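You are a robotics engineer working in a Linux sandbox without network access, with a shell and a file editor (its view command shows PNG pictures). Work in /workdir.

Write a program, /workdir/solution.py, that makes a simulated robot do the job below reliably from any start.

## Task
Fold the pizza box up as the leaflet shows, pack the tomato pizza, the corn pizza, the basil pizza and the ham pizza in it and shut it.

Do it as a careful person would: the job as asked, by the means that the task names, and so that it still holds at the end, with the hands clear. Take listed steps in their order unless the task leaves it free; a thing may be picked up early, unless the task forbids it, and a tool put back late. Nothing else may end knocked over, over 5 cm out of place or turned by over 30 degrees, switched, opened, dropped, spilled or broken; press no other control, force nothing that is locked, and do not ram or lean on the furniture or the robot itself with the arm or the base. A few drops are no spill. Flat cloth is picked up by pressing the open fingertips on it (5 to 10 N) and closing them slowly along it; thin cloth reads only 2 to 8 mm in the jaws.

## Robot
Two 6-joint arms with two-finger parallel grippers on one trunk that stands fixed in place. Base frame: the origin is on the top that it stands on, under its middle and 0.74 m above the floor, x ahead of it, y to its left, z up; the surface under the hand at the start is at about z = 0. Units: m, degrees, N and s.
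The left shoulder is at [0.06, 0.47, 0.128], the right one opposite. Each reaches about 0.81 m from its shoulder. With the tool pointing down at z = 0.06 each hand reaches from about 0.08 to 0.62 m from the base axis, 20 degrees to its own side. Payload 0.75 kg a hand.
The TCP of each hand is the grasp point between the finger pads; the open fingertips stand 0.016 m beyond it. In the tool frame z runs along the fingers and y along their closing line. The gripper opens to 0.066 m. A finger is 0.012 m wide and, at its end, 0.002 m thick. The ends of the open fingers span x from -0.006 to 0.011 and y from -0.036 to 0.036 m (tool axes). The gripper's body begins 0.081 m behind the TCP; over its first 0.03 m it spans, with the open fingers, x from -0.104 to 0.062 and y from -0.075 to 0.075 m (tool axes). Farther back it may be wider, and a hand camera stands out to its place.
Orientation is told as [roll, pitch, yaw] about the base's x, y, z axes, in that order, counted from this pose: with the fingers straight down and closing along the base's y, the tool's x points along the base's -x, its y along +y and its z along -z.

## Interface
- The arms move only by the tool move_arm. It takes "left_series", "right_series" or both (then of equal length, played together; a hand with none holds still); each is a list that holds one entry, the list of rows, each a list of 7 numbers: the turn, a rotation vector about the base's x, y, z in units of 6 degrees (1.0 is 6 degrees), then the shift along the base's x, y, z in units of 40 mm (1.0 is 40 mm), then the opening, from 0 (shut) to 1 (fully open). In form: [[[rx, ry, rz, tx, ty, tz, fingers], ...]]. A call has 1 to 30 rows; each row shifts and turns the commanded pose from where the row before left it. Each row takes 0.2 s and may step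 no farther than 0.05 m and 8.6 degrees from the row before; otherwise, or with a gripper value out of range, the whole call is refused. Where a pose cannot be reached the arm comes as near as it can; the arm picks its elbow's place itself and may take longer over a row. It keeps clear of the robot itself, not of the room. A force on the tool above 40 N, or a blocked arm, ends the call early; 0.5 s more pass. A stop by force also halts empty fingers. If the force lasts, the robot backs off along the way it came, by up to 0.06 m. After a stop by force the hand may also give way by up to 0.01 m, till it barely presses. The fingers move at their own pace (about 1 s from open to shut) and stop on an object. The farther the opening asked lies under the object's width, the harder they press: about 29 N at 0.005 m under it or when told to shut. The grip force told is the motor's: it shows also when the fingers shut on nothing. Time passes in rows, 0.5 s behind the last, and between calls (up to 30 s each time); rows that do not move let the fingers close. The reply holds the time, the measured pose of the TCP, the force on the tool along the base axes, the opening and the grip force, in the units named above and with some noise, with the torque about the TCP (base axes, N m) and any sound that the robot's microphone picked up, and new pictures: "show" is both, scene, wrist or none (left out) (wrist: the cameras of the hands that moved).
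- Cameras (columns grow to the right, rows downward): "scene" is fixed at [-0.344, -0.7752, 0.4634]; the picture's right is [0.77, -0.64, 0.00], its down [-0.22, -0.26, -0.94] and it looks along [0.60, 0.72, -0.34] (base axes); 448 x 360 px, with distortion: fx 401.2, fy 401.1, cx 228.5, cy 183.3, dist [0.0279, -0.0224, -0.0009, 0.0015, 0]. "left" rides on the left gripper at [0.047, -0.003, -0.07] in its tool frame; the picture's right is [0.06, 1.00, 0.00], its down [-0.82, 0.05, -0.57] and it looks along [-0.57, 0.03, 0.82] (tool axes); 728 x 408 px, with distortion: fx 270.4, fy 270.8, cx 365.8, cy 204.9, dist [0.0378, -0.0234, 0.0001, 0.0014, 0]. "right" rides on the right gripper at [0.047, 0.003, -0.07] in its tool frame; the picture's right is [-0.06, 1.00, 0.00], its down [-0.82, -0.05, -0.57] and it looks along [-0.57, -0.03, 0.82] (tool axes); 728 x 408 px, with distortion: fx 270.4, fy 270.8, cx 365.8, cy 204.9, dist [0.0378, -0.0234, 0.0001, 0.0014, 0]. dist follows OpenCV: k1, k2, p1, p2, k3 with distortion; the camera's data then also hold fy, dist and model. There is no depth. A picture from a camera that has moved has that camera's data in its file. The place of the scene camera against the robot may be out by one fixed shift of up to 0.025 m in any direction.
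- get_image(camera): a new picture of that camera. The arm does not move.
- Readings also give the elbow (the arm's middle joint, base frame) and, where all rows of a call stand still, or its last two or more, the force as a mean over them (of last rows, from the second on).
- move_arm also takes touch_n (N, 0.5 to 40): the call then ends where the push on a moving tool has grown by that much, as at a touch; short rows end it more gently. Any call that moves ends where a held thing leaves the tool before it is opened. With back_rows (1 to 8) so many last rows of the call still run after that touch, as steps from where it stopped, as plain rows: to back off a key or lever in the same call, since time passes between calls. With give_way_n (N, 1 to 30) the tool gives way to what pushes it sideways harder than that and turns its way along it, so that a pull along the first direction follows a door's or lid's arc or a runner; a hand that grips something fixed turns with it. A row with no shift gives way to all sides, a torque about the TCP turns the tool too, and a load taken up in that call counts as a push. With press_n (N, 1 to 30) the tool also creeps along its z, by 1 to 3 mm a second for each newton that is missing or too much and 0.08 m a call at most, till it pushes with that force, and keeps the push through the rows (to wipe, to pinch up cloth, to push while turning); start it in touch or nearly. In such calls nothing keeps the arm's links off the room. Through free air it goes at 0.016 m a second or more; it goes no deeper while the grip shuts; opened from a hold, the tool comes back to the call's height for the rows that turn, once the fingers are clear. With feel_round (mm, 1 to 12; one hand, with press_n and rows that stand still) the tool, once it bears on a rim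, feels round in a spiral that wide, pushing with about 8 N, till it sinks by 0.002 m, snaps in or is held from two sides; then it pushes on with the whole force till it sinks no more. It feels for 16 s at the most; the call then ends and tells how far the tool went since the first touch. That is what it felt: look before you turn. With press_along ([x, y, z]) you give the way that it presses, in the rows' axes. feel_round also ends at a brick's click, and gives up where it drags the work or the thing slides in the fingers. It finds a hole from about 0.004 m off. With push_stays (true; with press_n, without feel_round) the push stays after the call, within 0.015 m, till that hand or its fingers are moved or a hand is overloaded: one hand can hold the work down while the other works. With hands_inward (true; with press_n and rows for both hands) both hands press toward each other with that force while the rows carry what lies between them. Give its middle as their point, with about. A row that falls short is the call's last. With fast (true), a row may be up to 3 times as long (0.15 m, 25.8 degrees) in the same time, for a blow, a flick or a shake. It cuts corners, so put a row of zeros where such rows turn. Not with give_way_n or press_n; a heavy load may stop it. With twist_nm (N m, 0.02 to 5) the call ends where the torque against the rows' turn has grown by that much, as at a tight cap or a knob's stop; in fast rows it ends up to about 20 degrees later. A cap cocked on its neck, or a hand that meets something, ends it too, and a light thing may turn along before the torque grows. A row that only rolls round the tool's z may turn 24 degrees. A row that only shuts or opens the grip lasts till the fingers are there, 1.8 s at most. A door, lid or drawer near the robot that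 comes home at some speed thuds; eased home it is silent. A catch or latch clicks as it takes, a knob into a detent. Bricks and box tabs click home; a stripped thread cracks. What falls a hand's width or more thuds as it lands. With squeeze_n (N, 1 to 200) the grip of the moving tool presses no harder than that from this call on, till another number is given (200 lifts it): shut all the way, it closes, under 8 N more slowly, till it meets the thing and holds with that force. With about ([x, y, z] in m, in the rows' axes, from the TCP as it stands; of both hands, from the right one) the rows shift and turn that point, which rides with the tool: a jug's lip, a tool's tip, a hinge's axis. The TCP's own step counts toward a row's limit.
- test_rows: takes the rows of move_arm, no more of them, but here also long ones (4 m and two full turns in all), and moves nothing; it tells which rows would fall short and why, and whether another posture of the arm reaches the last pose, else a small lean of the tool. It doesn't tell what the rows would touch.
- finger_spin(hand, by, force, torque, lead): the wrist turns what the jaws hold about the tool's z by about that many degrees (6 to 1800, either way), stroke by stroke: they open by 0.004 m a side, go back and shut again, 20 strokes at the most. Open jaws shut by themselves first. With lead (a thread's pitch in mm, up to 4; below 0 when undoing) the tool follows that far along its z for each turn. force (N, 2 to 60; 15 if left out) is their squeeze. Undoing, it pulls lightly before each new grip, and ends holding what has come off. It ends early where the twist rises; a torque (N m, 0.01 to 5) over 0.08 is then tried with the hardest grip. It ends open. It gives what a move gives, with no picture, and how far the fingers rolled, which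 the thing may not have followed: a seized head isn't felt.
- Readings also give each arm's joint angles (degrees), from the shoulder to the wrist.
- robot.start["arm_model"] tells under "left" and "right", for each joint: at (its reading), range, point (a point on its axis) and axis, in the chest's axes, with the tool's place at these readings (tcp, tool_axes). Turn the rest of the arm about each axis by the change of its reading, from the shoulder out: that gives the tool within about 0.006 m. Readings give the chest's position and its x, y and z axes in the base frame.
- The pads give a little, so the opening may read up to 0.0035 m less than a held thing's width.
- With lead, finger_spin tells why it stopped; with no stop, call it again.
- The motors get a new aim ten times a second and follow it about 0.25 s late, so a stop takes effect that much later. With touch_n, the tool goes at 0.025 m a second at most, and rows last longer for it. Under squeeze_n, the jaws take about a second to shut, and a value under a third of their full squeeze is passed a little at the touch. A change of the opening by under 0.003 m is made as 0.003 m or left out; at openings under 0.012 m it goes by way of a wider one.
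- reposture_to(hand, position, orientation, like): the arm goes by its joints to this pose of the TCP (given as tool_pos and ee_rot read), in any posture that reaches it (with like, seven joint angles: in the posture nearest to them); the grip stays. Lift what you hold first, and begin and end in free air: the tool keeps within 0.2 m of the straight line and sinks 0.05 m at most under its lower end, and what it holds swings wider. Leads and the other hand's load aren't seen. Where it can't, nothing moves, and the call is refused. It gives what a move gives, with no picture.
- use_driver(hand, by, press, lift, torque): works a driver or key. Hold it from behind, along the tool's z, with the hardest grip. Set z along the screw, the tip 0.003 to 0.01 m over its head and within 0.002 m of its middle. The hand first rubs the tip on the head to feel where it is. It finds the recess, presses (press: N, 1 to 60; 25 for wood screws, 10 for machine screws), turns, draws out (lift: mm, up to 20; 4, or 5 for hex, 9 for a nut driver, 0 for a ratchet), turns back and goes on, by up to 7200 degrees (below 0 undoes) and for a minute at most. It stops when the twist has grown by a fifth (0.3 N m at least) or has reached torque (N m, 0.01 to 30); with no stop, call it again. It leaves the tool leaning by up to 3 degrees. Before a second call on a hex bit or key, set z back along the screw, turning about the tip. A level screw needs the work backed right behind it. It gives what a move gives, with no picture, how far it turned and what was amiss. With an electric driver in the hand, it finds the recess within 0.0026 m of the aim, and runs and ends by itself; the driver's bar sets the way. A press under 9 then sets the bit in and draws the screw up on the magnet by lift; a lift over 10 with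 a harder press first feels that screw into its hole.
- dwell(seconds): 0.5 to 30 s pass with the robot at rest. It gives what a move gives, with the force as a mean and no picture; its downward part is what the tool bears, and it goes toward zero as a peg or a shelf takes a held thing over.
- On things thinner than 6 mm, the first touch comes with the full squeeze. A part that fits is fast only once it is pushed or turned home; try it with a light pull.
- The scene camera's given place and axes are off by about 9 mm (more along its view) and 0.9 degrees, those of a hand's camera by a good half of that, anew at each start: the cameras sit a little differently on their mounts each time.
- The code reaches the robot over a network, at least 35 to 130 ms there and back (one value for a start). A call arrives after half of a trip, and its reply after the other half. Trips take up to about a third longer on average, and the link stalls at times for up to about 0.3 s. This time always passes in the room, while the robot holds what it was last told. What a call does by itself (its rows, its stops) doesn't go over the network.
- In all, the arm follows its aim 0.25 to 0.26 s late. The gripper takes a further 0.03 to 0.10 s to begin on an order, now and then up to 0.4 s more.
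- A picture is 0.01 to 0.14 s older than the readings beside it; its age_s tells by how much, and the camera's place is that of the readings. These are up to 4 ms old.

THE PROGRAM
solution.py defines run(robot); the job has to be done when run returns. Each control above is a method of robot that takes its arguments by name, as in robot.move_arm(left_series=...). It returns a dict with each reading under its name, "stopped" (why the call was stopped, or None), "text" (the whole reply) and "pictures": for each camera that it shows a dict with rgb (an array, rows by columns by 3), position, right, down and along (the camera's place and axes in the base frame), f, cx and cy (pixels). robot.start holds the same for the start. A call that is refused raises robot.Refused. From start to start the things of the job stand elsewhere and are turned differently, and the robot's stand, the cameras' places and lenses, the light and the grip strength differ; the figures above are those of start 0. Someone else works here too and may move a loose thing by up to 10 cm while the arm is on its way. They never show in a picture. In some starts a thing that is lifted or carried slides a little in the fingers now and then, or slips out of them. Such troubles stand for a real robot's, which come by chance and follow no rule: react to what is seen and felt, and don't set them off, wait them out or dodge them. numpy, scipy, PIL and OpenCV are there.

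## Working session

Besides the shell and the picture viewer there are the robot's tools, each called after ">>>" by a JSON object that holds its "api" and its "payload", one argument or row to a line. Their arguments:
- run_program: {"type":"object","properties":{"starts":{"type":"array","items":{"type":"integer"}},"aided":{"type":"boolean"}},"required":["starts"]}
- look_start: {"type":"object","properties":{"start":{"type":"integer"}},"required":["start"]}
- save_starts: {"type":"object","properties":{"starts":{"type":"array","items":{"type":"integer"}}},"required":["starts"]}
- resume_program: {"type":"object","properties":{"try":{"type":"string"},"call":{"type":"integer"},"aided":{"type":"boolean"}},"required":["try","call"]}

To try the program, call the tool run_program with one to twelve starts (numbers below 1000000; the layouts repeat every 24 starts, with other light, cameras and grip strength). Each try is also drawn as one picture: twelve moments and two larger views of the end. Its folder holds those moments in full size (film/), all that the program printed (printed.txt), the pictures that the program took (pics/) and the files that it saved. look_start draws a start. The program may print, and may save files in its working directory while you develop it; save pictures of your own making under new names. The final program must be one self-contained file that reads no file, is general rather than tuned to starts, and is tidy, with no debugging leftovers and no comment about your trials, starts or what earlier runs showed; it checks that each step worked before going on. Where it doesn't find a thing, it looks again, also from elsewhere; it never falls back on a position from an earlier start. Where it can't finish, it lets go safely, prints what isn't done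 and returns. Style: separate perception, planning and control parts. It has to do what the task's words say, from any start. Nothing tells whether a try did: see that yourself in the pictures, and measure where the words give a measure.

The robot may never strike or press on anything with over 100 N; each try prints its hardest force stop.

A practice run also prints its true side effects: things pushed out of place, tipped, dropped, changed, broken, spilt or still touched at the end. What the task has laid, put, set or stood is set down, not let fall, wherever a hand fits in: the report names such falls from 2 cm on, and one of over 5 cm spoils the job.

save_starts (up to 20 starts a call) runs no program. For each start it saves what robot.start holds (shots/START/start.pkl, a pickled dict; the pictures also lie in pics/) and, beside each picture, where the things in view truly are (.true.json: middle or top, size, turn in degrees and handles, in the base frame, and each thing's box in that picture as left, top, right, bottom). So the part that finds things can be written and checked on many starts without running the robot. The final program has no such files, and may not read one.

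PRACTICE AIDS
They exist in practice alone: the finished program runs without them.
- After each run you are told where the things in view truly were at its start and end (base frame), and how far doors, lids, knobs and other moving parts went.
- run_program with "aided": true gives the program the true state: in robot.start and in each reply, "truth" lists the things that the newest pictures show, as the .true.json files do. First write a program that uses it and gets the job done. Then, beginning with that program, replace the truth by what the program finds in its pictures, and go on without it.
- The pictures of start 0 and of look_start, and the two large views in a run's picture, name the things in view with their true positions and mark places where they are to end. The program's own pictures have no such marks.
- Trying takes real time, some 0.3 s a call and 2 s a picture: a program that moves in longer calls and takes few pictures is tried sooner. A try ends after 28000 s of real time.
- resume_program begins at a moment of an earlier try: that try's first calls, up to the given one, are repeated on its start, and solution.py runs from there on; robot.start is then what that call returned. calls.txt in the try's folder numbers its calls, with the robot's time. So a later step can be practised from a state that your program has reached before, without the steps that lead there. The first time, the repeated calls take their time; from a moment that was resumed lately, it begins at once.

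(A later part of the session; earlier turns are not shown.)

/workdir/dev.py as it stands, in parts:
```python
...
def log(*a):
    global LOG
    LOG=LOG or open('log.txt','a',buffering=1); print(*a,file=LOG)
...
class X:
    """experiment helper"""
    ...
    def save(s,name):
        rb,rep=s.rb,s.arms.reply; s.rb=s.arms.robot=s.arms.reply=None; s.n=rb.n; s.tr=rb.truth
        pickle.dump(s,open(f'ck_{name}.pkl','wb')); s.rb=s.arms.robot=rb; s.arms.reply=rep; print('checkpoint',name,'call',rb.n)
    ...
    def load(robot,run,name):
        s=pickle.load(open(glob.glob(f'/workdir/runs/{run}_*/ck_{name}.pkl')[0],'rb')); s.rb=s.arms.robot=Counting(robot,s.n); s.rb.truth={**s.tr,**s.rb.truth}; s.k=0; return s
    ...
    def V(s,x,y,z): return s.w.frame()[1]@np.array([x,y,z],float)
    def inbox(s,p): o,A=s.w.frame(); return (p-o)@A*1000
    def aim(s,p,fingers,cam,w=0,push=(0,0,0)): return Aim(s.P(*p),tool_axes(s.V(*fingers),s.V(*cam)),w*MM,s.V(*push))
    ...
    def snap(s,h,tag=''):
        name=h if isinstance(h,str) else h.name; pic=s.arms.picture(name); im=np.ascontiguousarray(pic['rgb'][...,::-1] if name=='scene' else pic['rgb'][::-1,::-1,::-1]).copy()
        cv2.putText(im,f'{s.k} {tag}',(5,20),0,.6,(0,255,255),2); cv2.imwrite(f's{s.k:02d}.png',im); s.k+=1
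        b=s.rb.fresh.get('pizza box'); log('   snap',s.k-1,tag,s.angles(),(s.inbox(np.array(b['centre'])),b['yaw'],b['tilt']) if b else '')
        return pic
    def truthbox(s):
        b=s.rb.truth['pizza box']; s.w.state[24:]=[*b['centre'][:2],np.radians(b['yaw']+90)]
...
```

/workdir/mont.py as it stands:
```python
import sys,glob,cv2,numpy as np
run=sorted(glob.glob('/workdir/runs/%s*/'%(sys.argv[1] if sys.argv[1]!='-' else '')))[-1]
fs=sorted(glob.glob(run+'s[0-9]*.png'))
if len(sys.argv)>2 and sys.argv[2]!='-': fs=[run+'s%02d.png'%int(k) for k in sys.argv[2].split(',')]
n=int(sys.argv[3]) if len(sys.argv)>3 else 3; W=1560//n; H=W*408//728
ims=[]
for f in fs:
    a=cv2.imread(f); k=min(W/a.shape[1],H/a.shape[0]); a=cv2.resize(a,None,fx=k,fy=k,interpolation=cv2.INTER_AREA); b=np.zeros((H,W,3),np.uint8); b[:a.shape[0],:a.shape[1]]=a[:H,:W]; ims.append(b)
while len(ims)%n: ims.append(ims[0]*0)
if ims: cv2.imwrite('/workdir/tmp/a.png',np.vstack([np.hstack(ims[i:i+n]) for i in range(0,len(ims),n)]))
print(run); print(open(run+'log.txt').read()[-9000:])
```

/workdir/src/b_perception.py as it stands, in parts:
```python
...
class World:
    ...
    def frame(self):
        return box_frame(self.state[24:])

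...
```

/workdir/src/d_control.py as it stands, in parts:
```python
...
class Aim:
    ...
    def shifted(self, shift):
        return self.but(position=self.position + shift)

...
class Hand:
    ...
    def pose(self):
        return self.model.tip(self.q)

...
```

View /workdir/tmp/a.png

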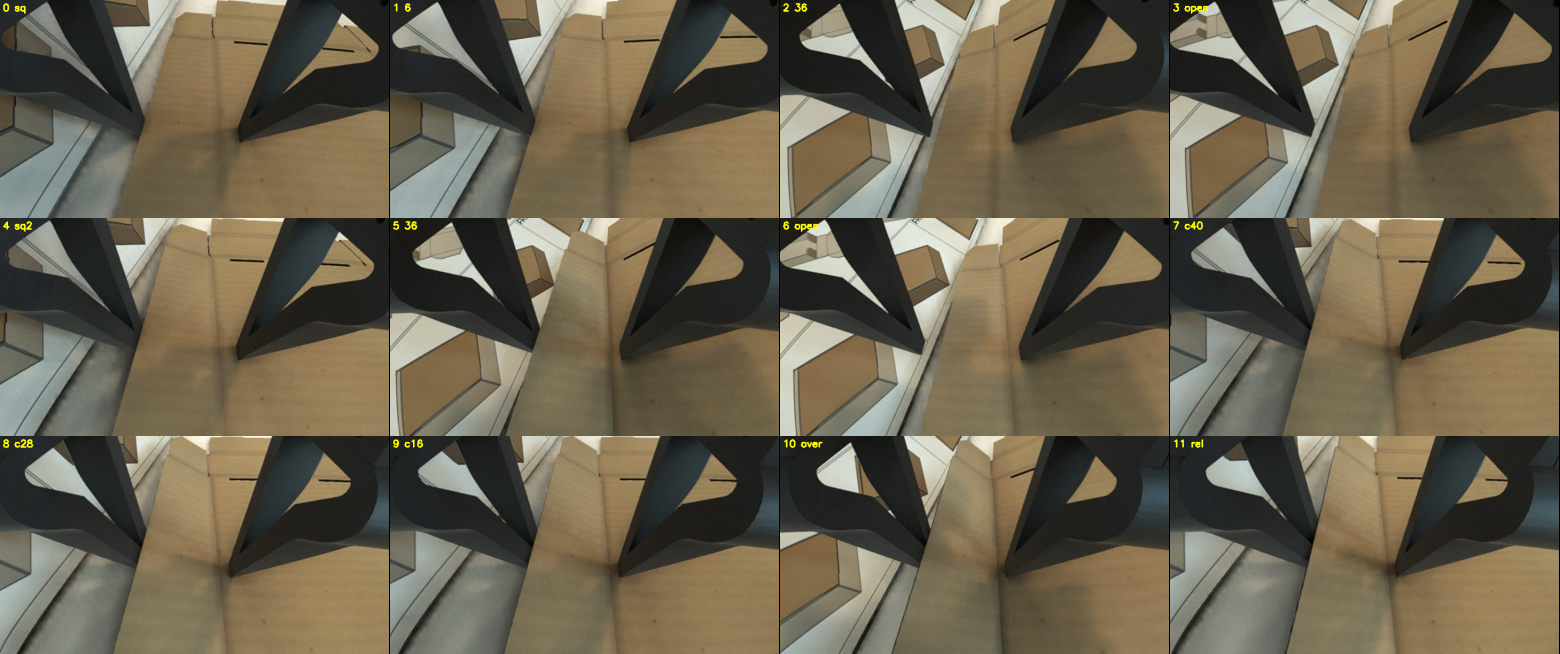

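```bash
cd /workdir; cat > solution.py <<'E'
import sys; sys.path.insert(0,'/workdir')
from dev import *
def run(robot):
    x=X.load(robot,'015','one'); A=x.arms; F,L=x.F,x.L
    P=(0,0,-26); p0=(75,22,5)
    def at(roll,w,under=0,push=P,p=p0):
        r=np.radians(roll); a=x.aim(p,(np.sin(r),0,-np.cos(r)),(0,1,0),w-under,push)
        return a.shifted(x.V(np.cos(r),0,np.sin(r))*w/2*MM)
    def rep(t=''):
        p,R=L.pose(); s=R[:,1]*np.sign(R[:,1]@x.V(1,0,0))*L.opening/2
        x.rep(L,t+str(x.inbox(p-s))+str(x.inbox(p+s))+str(A.reply[L.name+'_finger_force'])); x.snap(L,t)
    d=12
    W=lambda r,t0=0: d*np.cos(np.radians(r))+50*np.cos(np.radians(t0)+np.arcsin(d*np.sin(np.radians(r))/50))
    A.go(L,at(-1,W(0,28),6),squeeze_n=7); t0=20
    A.go(L,*[at(r,W(r,t0),9) for r in (10,20,30,36)],degrees=3); rep('36')
    x.rb.dwell(seconds=8); rep('dwell')
    A.go(L,at(36,L.opening*1000+15)); rep('open')
    x.rb.dwell(seconds=10); rep('dwell')
    # F holds, L pushes with its outer finger leaning outward
    A.go(L,at(0,66),degrees=5); A.go(L,at(0,66,push=(0,0,0)),at(0,66,push=(0,0,0),p=(75,22,60))); x.snap(L); x.truthbox()
    A.go(F,x.aim((0,-50,40),(0,.7,-1),(0,-1,0),0)); A.go(F,x.aim((0,-50,6),(0,.7,-1),(0,-1,0),0),step=.01); A.go(F,F.aim.but(push=[0,0,-22])); x.rep(F)
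    def out(p,roll):
        r=np.radians(roll); return x.aim(p,(np.sin(r),0,-np.cos(r)),(0,1,0),66).shifted(-x.V(np.cos(r),0,np.sin(r))*.033)
    A.go(L,out((140,40,50),-20),out((136,40,8),-20)); rep('pre'); x.save('pre')
    for p,r in (((115,40,14),-20),((100,40,22),-10),((88,40,25),0)): A.go(L,out(p,r),step=.005,degrees=3); rep(str(p))
    A.go(L,out((125,40,25),0),step=.01); rep('rel')
    A.go(L,out((88,40,35),0),out((70,40,38),0),step=.005); rep('120')
    A.go(L,out((115,40,35),0),step=.01); rep('rel')
E
```

```text
(no output)
```

>>> {"api": "resume_program", "payload": {
  "try": "runs/015_start4",
  "call": 45,
  "aided": true
}}

```text
start 4: the program ran to its end; ended at 111 s after 29 calls; force stops 0; side effects: pizza box is still touched; pizza box right side is still touched; picture: runs/016_start4/film.png
truly, at the start (base frame, m): pizza box middle [0.194, 0.102, 0.002], turned -3.0 degrees; tomato pizza middle [0.113, -0.199, 0.021], turned -80.0 degrees; pizza box inside top [0.194, 0.103, 0.003], turned -3.0 degrees; corn pizza middle [0.125, -0.292, 0.021], turned 3.0 degrees; basil pizza middle [0.228, -0.28, 0.021], turned 99.0 degrees; ham pizza middle [0.216, -0.186, 0.021], turned -176.0 degrees; pizza box right lid wing middle [0.306, 0.329, 0.002], turned to 0.0 degrees (shut 90.0, open 0.0); pizza box lid flap middle [0.209, 0.437, 0.002], turned to 0.0 degrees (shut 90.0, open 0.0); pizza box lid middle [0.204, 0.33, 0.002], turned to 0.0 degrees (shut 90.0, open 0.0); pizza box right back ear middle [0.31, 0.213, 0.002], turned to 0.0 degrees (shut 90.0, open 0.0); wooden serving board middle [0.171, -0.239, 0.006], turned -83.0 degrees; pizza box back wall middle [0.199, 0.218, 0.002], turned to -0.0 degrees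 (shut 90.0, open 0.0); pizza box left lid wing middle [0.103, 0.338, 0.002], turned to 0.0 degrees (shut 90.0, open 0.0); pizza box right side middle [0.305, 0.097, 0.002], turned to 0.0 degrees (shut 90.0, open 0.0); pizza box left back ear middle [0.088, 0.223, 0.002], turned to 0.0 degrees (shut 90.0, open 0.0); pizza box inner wall middle [0.186, -0.071, 0.002], turned to 0.0 degrees (shut 90.0, open 0.0)
truly, at the end (base frame, m): pizza box middle [0.189, 0.097, 0.002], turned 1.0 degrees; tomato pizza middle [0.113, -0.199, 0.021], turned -80.0 degrees; pizza box inside top [0.189, 0.098, 0.003], turned 1.0 degrees; corn pizza middle [0.125, -0.292, 0.021], turned 3.0 degrees; basil pizza middle [0.228, -0.28, 0.021], turned 99.0 degrees; ham pizza middle [0.216, -0.186, 0.021], turned -176.0 degrees; pizza box right side middle [0.289, 0.099, 0.023], turned to 59.0 degrees (shut 90.0, open 0.0); pizza box front wall middle [0.192, -0.02, 0.002], turned to 0.0 degrees (shut 90.0, open 0.0); pizza box right back ear middle [0.286, 0.215, 0.023], turned to 0.0 degrees (shut 90.0, open 0.0); pizza box wall top middle [0.193, -0.048, 0.002], turned to -0.0 degrees (shut 90.0, open 0.0); pizza box left side middle [0.078, 0.094, 0.002], turned to 0.0 degrees (shut 90.0, open 0.0); pizza box back wall middle [0.186, 0.213, 0.002], turned to 0.0 degrees (shut 90.0, open 0.0); pizza box right front ear middle [0.292, -0.018, 0.023], turned to 0.0 degrees (shut 90.0, open 0.0); pizza box inner wall middle [0.194, -0.076, 0.002], turned to -0.0 degrees (shut 90.0, open 0.0); pizza box left front ear middle [0.081, -0.024, 0.002], turned to 0.0 degrees (shut 90.0, open 0.0); pizza box right lid wing middle [0.285, 0.331, 0.002], turned to 0.0 degrees (shut 90.0, open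 0.0)
truly, parts that move: pizza box right lid wing turns from 90 (shut) to 0 (open) degrees: 0 at the start, 0 to 0 on the way, 0 at the end; pizza box lid flap turns from 90 (shut) to 0 (open) degrees: 0 at the start, 0 to 0 on the way, 0 at the end; pizza box lid turns from 90 (shut) to 0 (open) degrees: 0 at the start, 0 to 0 on the way, 0 at the end; pizza box right back ear turns from 90 (shut) to 0 (open) degrees: 0 at the start, 0 to 0 on the way, 0 at the end; pizza box back wall turns from 90 (shut) to 0 (open) degrees: -0 at the start, -0 to 0.2 on the way, 0 at the end; pizza box left lid wing turns from 90 (shut) to 0 (open) degrees: 0 at the start, 0 to 0 on the way, 0 at the end; pizza box right side turns from 90 (shut) to 0 (open) degrees: 0 at the start, 0 to 106.7 on the way, 59 at the end; pizza box left back ear turns from 90 (shut) to 0 (open) degrees: 0 at the start, 0 to 0.1 on the way, 0.1 at the end
checkpoint pre call 62
```

```bash
cd /workdir; python3 mont.py - - 4
```

```text
/workdir/runs/016_start4/
36[67.6 23.8  5.4][112.3  27.3  34.8]7.2 call 47 L tip [90.  25.5 20.1] err [-6.8  3.5 -0.7] [-2.2  2.6  3. ] w 53.7 force [ 3.3  0.7 27.1]
   snap 0 36 {'right side': 58} (array([-5. , -2.4,  2. ]), 1.0, 0)
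dwell[67.6 23.8  5.4][112.3  27.3  34.8]7.2 call 49 L tip [90.  25.5 20.1] err [-6.8  3.5 -0.7] [-2.2  2.6  3. ] w 53.7 force [ 3.3  0.7 27.1]
   snap 1 dwell {'right side': 58} (array([-6. , -2.5,  2. ]), 1.0, 0)
open[67.6 23.8  5.4][121.   28.8  39.6]0.2 call 51 L tip [94.3 26.3 22.5] err [-8.5  4.3 -2.7] [-2.4  3.4  3.8] w 63.6 force [ 2.   4.1 20.8]
   snap 2 open {'right side': 31} (array([-6. , -2.5,  2. ]), 1.0, 0)
dwell[67.6 23.8  5.4][121.   28.8  39.6]0.2 call 53 L tip [94.3 26.3 22.5] err [-8.5  4.3 -2.7] [-2.4  3.4  3.8] w 63.6 force [ 2.   4.1 20.8]
   snap 3 dwell {'right side': 31} (array([-6. , -2.5,  2. ]), 1.0, 0)
   snap 4  {'right side': 31} (array([-5. , -2.4,  2. ]), 1.0, 0)
 call 60 F tip [ -3.8 -49.4   6.6] err [-3.8  0.6  0.6] [-0.1 -0.6  1.4] w 0.0 force [ 3.   8.7 23.5]
pre[70.7 39.5 35.1][132.4  39.4  12.6]0.0 call 61 L tip [101.6  39.5  23.9] err [-3.4 -0.5  4.6] [ 0.4  0.1 -0.3] w 65.7 force [ 1.2 -0.   0.2]
   snap 5 pre {'right side': 31} (array([-0., -1.,  2.]), 1.0, 0)
(115, 40, 14)[56.2 40.9 40.3][118.4  41.3  18.3]1.1 call 63 L tip [87.3 41.1 29.3] err [3.3 1.1 4. ] [-0.  -0.5  0.4] w 66.0 force [ 5.4 -3.4  0.5]
   snap 6 (115, 40, 14) {'right side': 42} (array([-0., -1.,  2.]), 1.0, 0)
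(100, 40, 22)[41.3 41.4 38.5][106.5  41.8  28. ]1.1 call 65 L tip [73.9 41.6 33.2] err [6.4 1.6 5.5] [-0.2 -0.8  0.4] w 66.0 force [ 6.5 -3.2  1. ]
   snap 7 (100, 40, 22) {'right side': 63} (array([-0., -1.,  2.]), 1.0, 0)
(88, 40, 25)[29.  41.2 31. ][95.  41.8 32. ]1.1 call 67 L tip [62.  41.5 31.5] err [7.  1.5 6.5] [-0.3 -0.9  0.5] w 66.0 force [ 4.6 -1.9  1.6]
   snap 8 (88, 40, 25) {'right side': 81} (array([-0., -1.,  2.]), 1.0, 0)
rel[57.2 42.7 26.9][122.9  42.8  27.1]0.7 call 69 L tip [90.  42.7 27. ] err [-2.   2.7  2. ] [ 0.4 -0.2  0.1] w 65.7 force [-0.7  2.3 -0.4]
   snap 9 rel {'right side': 45} (array([-0., -1.,  2.]), 1.0, 0)
120[10.8 42.8 40.2][76.7 43.6 41.2]0.9 call 71 L tip [43.7 43.2 40.7] err [6.7 3.2 2.7] [ 0.2 -0.8  0.6] w 66.0 force [ 6.  -3.  -3.1]
   snap 10 120 {'right side': 107} (array([-1., -1.,  2.]), 1.0, 0)
rel[47.5 43.  38.1][113.2  43.1  38.5]0.3 call 73 L tip [80.4 43.1 38.3] err [-1.6  3.1  3.3] [ 0.4 -0.4  0.1] w 65.7 force [-1.7  1.6 -1.3]
   snap 11 rel {'right side': 59} (array([-1., -1.,  2.]), 1.0, 0)
```

View /workdir/tmp/a.png

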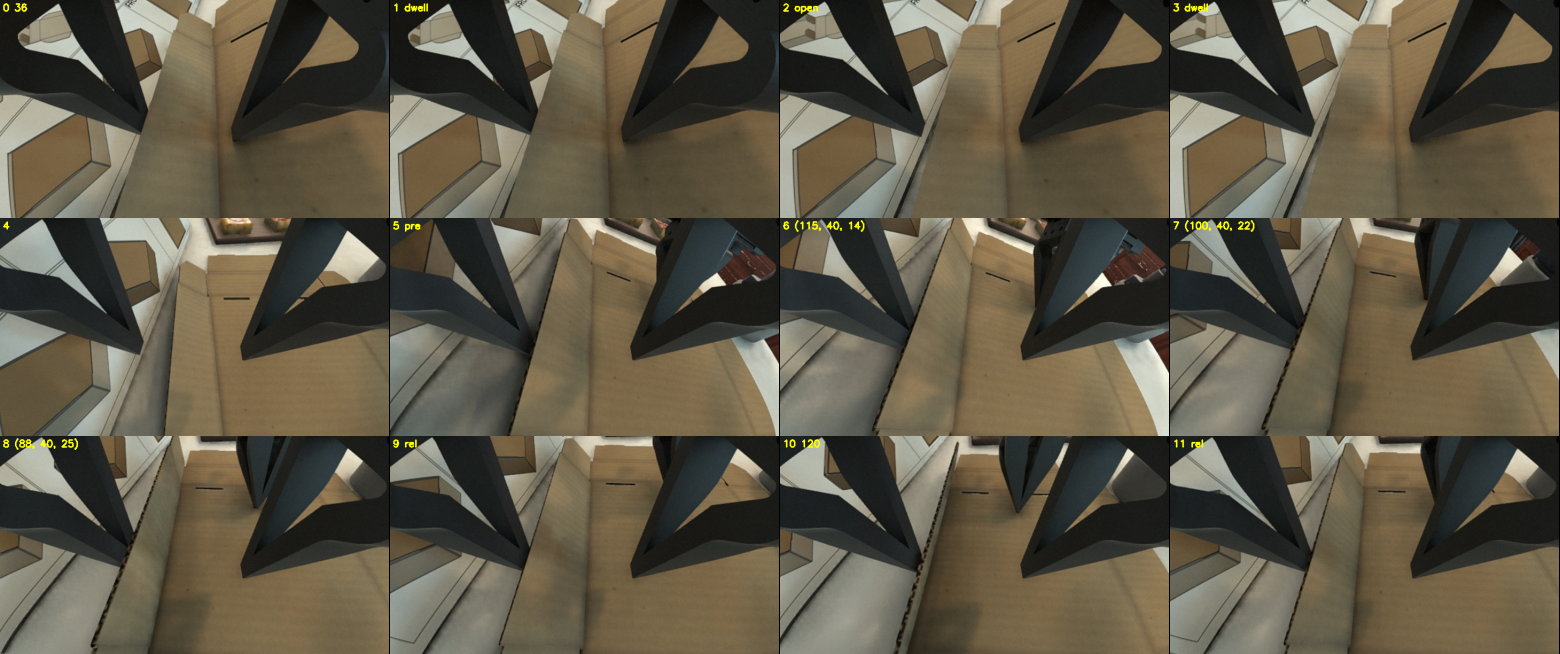

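```bash
cd /workdir; cat > solution.py <<'E'
import sys; sys.path.insert(0,'/workdir')
from dev import *
def run(robot):
    x=X.load(robot,'016','pre'); A=x.arms; F,L=x.F,x.L
    def rep(t=''):
        p,R=L.pose(); s=R[:,1]*np.sign(R[:,1]@x.V(1,0,0))*L.opening/2
        log(t,x.inbox(p+s),(p-L.aim.position)@x.w.frame()[1]*1000,L.force@x.w.frame()[1]); x.snap(L,t)
    def out(p,roll):
        r=np.radians(roll); return x.aim(p,(np.sin(r),0,-np.cos(r)),(0,1,0),66).shifted(-x.V(np.cos(r),0,np.sin(r))*.033)
    for p,r in (((115,40,14),-20),((100,40,22),-10),((88,40,32),0),((80,40,35),0)): A.go(L,out(p,r),step=.008,degrees=3)
    rep('90')
    A.go(L,out((138,40,25),0),step=.01); rep('rel')
    A.go(L,out((110,40,22),-15),out((80,40,35),0),step=.008); x.rb.dwell(seconds=30); rep('90 dwell')
    A.go(L,out((138,40,25),0),step=.01); rep('rel')
    A.go(L,out((110,40,22),-15),out((80,40,35),0),out((60,40,32),0),step=.008); rep('120')
    A.go(L,out((88,40,35),0),out((135,40,30),0),step=.01); rep('rel')
    A.go(L,out((80,40,35),0),out((60,40,32),0),out((50,40,20),0),step=.008); rep('145')
    A.go(L,out((60,40,32),0),out((88,40,35),0),out((130,40,30),0),step=.01); rep('rel')
    A.go(L,out((80,40,35),0),out((60,40,32),0),out((50,40,20),0),out((48,40,6),-10),step=.008); rep('170')
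    A.go(L,out((50,40,20),0),out((60,40,32),0),out((88,40,35),0),out((125,40,30),0),step=.01); rep('rel')
    x.rb.dwell(seconds=30); rep('wait')
E
```

```text
(no output)
```

>>> {"api": "resume_program", "payload": {
  "try": "runs/016_start4",
  "call": 62,
  "aided": true
}}

```text
start 4: the program ran to its end; ended at 191 s after 26 calls; force stops 0; side effects: pizza box is still touched; picture: runs/017_start4/film.png
truly, at the start (base frame, m): pizza box middle [0.194, 0.102, 0.002], turned -3.0 degrees; tomato pizza middle [0.113, -0.199, 0.021], turned -80.0 degrees; pizza box inside top [0.194, 0.103, 0.003], turned -3.0 degrees; corn pizza middle [0.125, -0.292, 0.021], turned 3.0 degrees; basil pizza middle [0.228, -0.28, 0.021], turned 99.0 degrees; ham pizza middle [0.216, -0.186, 0.021], turned -176.0 degrees; pizza box right lid wing middle [0.306, 0.329, 0.002], turned to 0.0 degrees (shut 90.0, open 0.0); pizza box lid flap middle [0.209, 0.437, 0.002], turned to 0.0 degrees (shut 90.0, open 0.0); pizza box lid middle [0.204, 0.33, 0.002], turned to 0.0 degrees (shut 90.0, open 0.0); pizza box right back ear middle [0.31, 0.213, 0.002], turned to 0.0 degrees (shut 90.0, open 0.0); wooden serving board middle [0.171, -0.239, 0.006], turned -83.0 degrees; pizza box back wall middle [0.199, 0.218, 0.002], turned to -0.0 degrees (shut 90.0, open 0.0); pizza box left lid wing middle [0.103, 0.338, 0.002], turned to 0.0 degrees (shut 90.0, open 0.0); pizza box right side middle [0.305, 0.097, 0.002], turned to 0.0 degrees (shut 90.0, open 0.0); pizza box left back ear middle [0.088, 0.223, 0.002], turned to 0.0 degrees (shut 90.0, open 0.0); pizza box inner wall middle [0.186, -0.071, 0.002], turned to 0.0 degrees (shut 90.0, open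 0.0)
truly, at the end (base frame, m): pizza box middle [0.186, 0.095, 0.002], turned 3.0 degrees; tomato pizza middle [0.113, -0.199, 0.021], turned -80.0 degrees; pizza box inside top [0.186, 0.097, 0.003], turned 3.0 degrees; corn pizza middle [0.125, -0.292, 0.021], turned 3.0 degrees; basil pizza middle [0.228, -0.28, 0.021], turned 99.0 degrees; ham pizza middle [0.216, -0.186, 0.021], turned -176.0 degrees; pizza box right side middle [0.28, 0.1, 0.026], turned to 72.9 degrees (shut 90.0, open 0.0); pizza box front wall middle [0.192, -0.021, 0.002], turned to 0.0 degrees (shut 90.0, open 0.0); pizza box right back ear middle [0.276, 0.216, 0.025], turned to -2.1 degrees (shut 90.0, open 0.0); pizza box wall top middle [0.193, -0.05, 0.002], turned to -0.0 degrees (shut 90.0, open 0.0); pizza box right front ear middle [0.287, -0.018, 0.025], turned to -2.1 degrees (shut 90.0, open 0.0); pizza box left side middle [0.075, 0.09, 0.002], turned to 0.1 degrees (shut 90.0, open 0.0); pizza box inner wall middle [0.194, -0.077, 0.002], turned to -0.0 degrees (shut 90.0, open 0.0); pizza box left front ear middle [0.08, -0.027, 0.002], turned to 0.0 degrees (shut 90.0, open 0.0); pizza box back wall middle [0.181, 0.212, 0.002], turned to 0.0 degrees (shut 90.0, open 0.0); pizza box right lid wing middle [0.277, 0.331, 0.002], turned to 0.0 degrees (shut 90.0, open 0.0)
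truly, parts that move: pizza box right lid wing turns from 90 (shut) to 0 (open) degrees: 0 at the start, 0 to 0 on the way, 0 at the end; pizza box lid flap turns from 90 (shut) to 0 (open) degrees: 0 at the start, 0 to 0 on the way, 0 at the end; pizza box lid turns from 90 (shut) to 0 (open) degrees: 0 at the start, 0 to 0 on the way, 0 at the end; pizza box right back ear turns from 90 (shut) to 0 (open) degrees: 0 at the start, -10.9 to 0 on the way, -2.1 at the end; pizza box back wall turns from 90 (shut) to 0 (open) degrees: -0 at the start, -0 to 0.2 on the way, 0 at the end; pizza box left lid wing turns from 90 (shut) to 0 (open) degrees: 0 at the start, 0 to 0 on the way, 0 at the end; pizza box right side turns from 90 (shut) to 0 (open) degrees: 0 at the start, 0 to 140.7 on the way, 72.9 at the end; pizza box left back ear turns from 90 (shut) to 0 (open) degrees: 0 at the start, 0 to 0.1 on the way, 0.1 at the end
```

```bash
cd /workdir; python3 mont.py - - 4
```

```text
/workdir/runs/017_start4/
90 [85.5 44.2 36.5] [5.5 3.9 1. ] [ 6.  -3.2 -3.8]
   snap 0 90 {'right side': 93} (array([-1., -1.,  2.]), 2.0, 0)
rel [137.   42.9  29.7] [-0.9  2.7  4.6] [-1.8  1.5  0.6]
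   snap 1 rel {'right side': 46} (array([-1., -1.,  2.]), 2.0, 0)
90 dwell [84.7 44.  36. ] [4.7 3.6 0.6] [ 6.3 -3.2 -3.6]
   snap 2 90 dwell {'right side': 94} (array([-3. , -1.9,  2. ]), 2.0, 0)
rel [137.1  42.1  29. ] [-0.8  2.1  3.9] [-1.9  2.3  0.4]
   snap 3 rel {'right side': 55} (array([-3. , -1.9,  2. ]), 2.0, 0)
120 [72.2 45.1 35.3] [12.2  4.2  2.7] [ 9.1 -5.5 -2.4]
   snap 4 120 {'right side': 111} (array([-3. , -1.9,  2. ]), 2.0, 0)
rel [132.7  42.6  33.1] [-2.2  2.6  2.8] [-1.3  1.3  0.9]
   snap 5 rel {'right side': 59} (array([-3. , -1.9,  2. ]), 2.0, 0)
145 [68.  42.8 31.2] [18.   0.9 10.4] [10.2 -1.   9.8]
   snap 6 145 {'right side': 121} (array([-3. , -1.9,  2. ]), 2.0, 0)
rel [127.3  41.9  32.9] [-2.5  1.7  2.7] [-2.1  2.2  0.8]
   snap 7 rel {'right side': 64} (array([-3. , -1.9,  2. ]), 3.0, 0)
170 [61.5 41.7 22.4] [13.4  1.  15.3] [ 1.   8.3 19. ]
   snap 8 170 {'right side': 141, 'right back ear': -11, 'right front ear': -11} (array([-3. , -1.9,  1. ]), 3.0, 0)
rel [123.1  42.2  32. ] [-1.7  2.1  1.8] [-1.7  2.6  0.7]
   snap 9 rel {'right side': 73, 'right back ear': -2, 'right front ear': -2} (array([-4. , -1.9,  2. ]), 3.0, 0)
wait [123.1  42.2  32. ] [-1.7  2.1  1.8] [-1.7  2.6  0.7]
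   snap 10 wait {'right side': 73, 'right back ear': -2, 'right front ear': -2} (array([-4.1, -2.9,  2. ]), 3.0, 0)
```

```bash
cd /workdir; ls shots/0 shots/0/pics; cat > tmp/lay.py <<'E'
import json,glob,numpy as np
for s in range(24):
    T={}
    for f in glob.glob(f'shots/{s}/**/*.true.json',recursive=True):
        d=json.load(open(f)); d=d if isinstance(d,list) else d.get('things',d)
        for t in d: T[t['name']]=t
    b=T.get('pizza box'); w=T.get('wooden serving board'); l=T.get('leaflet')
    m=1 if b is None or abs(b['yaw'])<90 else -1
    o=f"{s:2d} {'A' if m>0 else 'B'}"
    if b: o+=f" box {b['centre'][0]:.3f} {b['centre'][1]*m:.3f} {(b['yaw'] if m>0 else -((b['yaw'])%360-180)):5.0f}"
    if w:
        a=np.radians(w['yaw']); R=np.array([[np.cos(a),-np.sin(a)],[np.sin(a),np.cos(a)]]); c=np.array([[1,1],[1,-1],[-1,1],[-1,-1]])*np.array(w['size'][:2])/2@R.T+w['centre'][:2]
        c[:,1]*=m; k=np.argsort(-c[:,1])[:2]; o+=f" board {w['centre'][0]:.3f} {w['centre'][1]*m:.3f} top corners {c[k].round(3).tolist()}"
    if l: o+=f" leaf {l['centre'][0]:.3f} {l['centre'][1]*m:.3f} yaw {l['yaw']:.0f} {l['size']}"
    print(o)
E
python3 tmp/lay.py
```

```text
shots/0:
pics
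start.pkl

shots/0/pics:
000_left.json
000_left.png
000_left.true.json
000_right.json
000_right.png
000_right.true.json
000_scene.json
000_scene.png
000_scene.true.json
 0 A box 0.188 0.071    29 board 0.165 -0.247 top corners [[0.262, -0.154], [0.062, -0.161]] leaf 0.462 0.102 yaw -88 [0.42, 0.193, 0.265]
 1 B box 0.183 0.065    11 board 0.048 -0.250 top corners [[-0.045, -0.153], [0.154, -0.167]]
 2 B box 0.205 0.076    -6 board 0.067 -0.224 top corners [[0.019, -0.098], [0.197, -0.189]]
 3 A box 0.203 0.104    10 board 0.194 -0.215 top corners [[0.291, -0.122], [0.091, -0.129]] leaf 0.474 0.061 yaw -84 [0.42, 0.193, 0.265]
 4 A box 0.194 0.102    -3 board 0.171 -0.239 top corners [[0.259, -0.137], [0.061, -0.162]]
 5 A box 0.181 0.065    -3 leaf 0.444 0.071 yaw -86 [0.42, 0.193, 0.265]
 6 B box 0.182 0.094    29 board 0.086 -0.242 top corners [[0.056, -0.111], [0.22, -0.226]]
 7 A box 0.174 0.129     6 board 0.195 -0.245 top corners [[0.276, -0.138], [0.08, -0.176]] leaf 0.466 0.115 yaw -80 [0.42, 0.193, 0.265]
 8 B box 0.188 0.023    -4
 9 A box 0.211 0.094     5 board 0.176 -0.247 top corners [[0.083, -0.15], [0.282, -0.164]] leaf 0.453 0.115 yaw -86 [0.42, 0.193, 0.265]
10 B box 0.209 0.129    16 board 0.219 -0.240 top corners [[0.28, -0.12], [0.093, -0.192]]
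11 B box 0.158 0.061    -0 board 0.164 -0.257 top corners [[0.072, -0.159], [0.271, -0.176]]
12 B box 0.195 0.087    20 board 0.147 -0.264 top corners [[0.234, -0.161], [0.035, -0.189]]
13 B box 0.181 0.107    -6 board 0.136 -0.246 top corners [[0.069, -0.13], [0.259, -0.191]]
14 A box 0.166 0.123    -1 board 0.129 -0.243 top corners [[0.041, -0.141], [0.239, -0.166]] leaf 0.489 0.089 yaw -89 [0.42, 0.193, 0.265]
15 A box 0.210 0.125     0 board 0.206 -0.231 top corners [[0.287, -0.124], [0.091, -0.162]] leaf 0.472 0.074 yaw -88 [0.42, 0.193, 0.265]
16 A box 0.173 0.124   -19 board 0.132 -0.238 top corners [[0.205, -0.125], [0.012, -0.177]] leaf 0.445 0.125 yaw -102 [0.42, 0.193, 0.265]
17 A box 0.158 0.129    -9 board 0.214 -0.243 top corners [[0.269, -0.12], [0.086, -0.201]] leaf 0.436 0.240 yaw -92 [0.42, 0.193, 0.265]
18 A box 0.179 0.073     9 board 0.088 -0.259 top corners [[0.138, -0.134], [-0.041, -0.222]] leaf 0.485 0.183 yaw -87 [0.42, 0.193, 0.265]
19 B box 0.186 0.108    -3
20 B box 0.255 0.041    -8
21 B box 0.191 0.072    -9
22 B box 0.197 0.107     3 board 0.170 -0.235 top corners [[0.075, -0.14], [0.275, -0.15]]
23 B box 0.160 0.071    -1 board 0.124 -0.255 top corners [[0.082, -0.127], [0.256, -0.227]]
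```

```bash
cd /workdir; python3 -c "
import cv2,numpy as np
ims=[cv2.imread(f'shots/{s}/pics/000_scene.png') for s in (17,16,14,11,23,10)]
ims=[cv2.resize(i,(520,418)) for i in ims]
cv2.imwrite('tmp/a.png',np.vstack([np.hstack(ims[:3]),np.hstack(ims[3:])]))"
```

```text
(no output)
```

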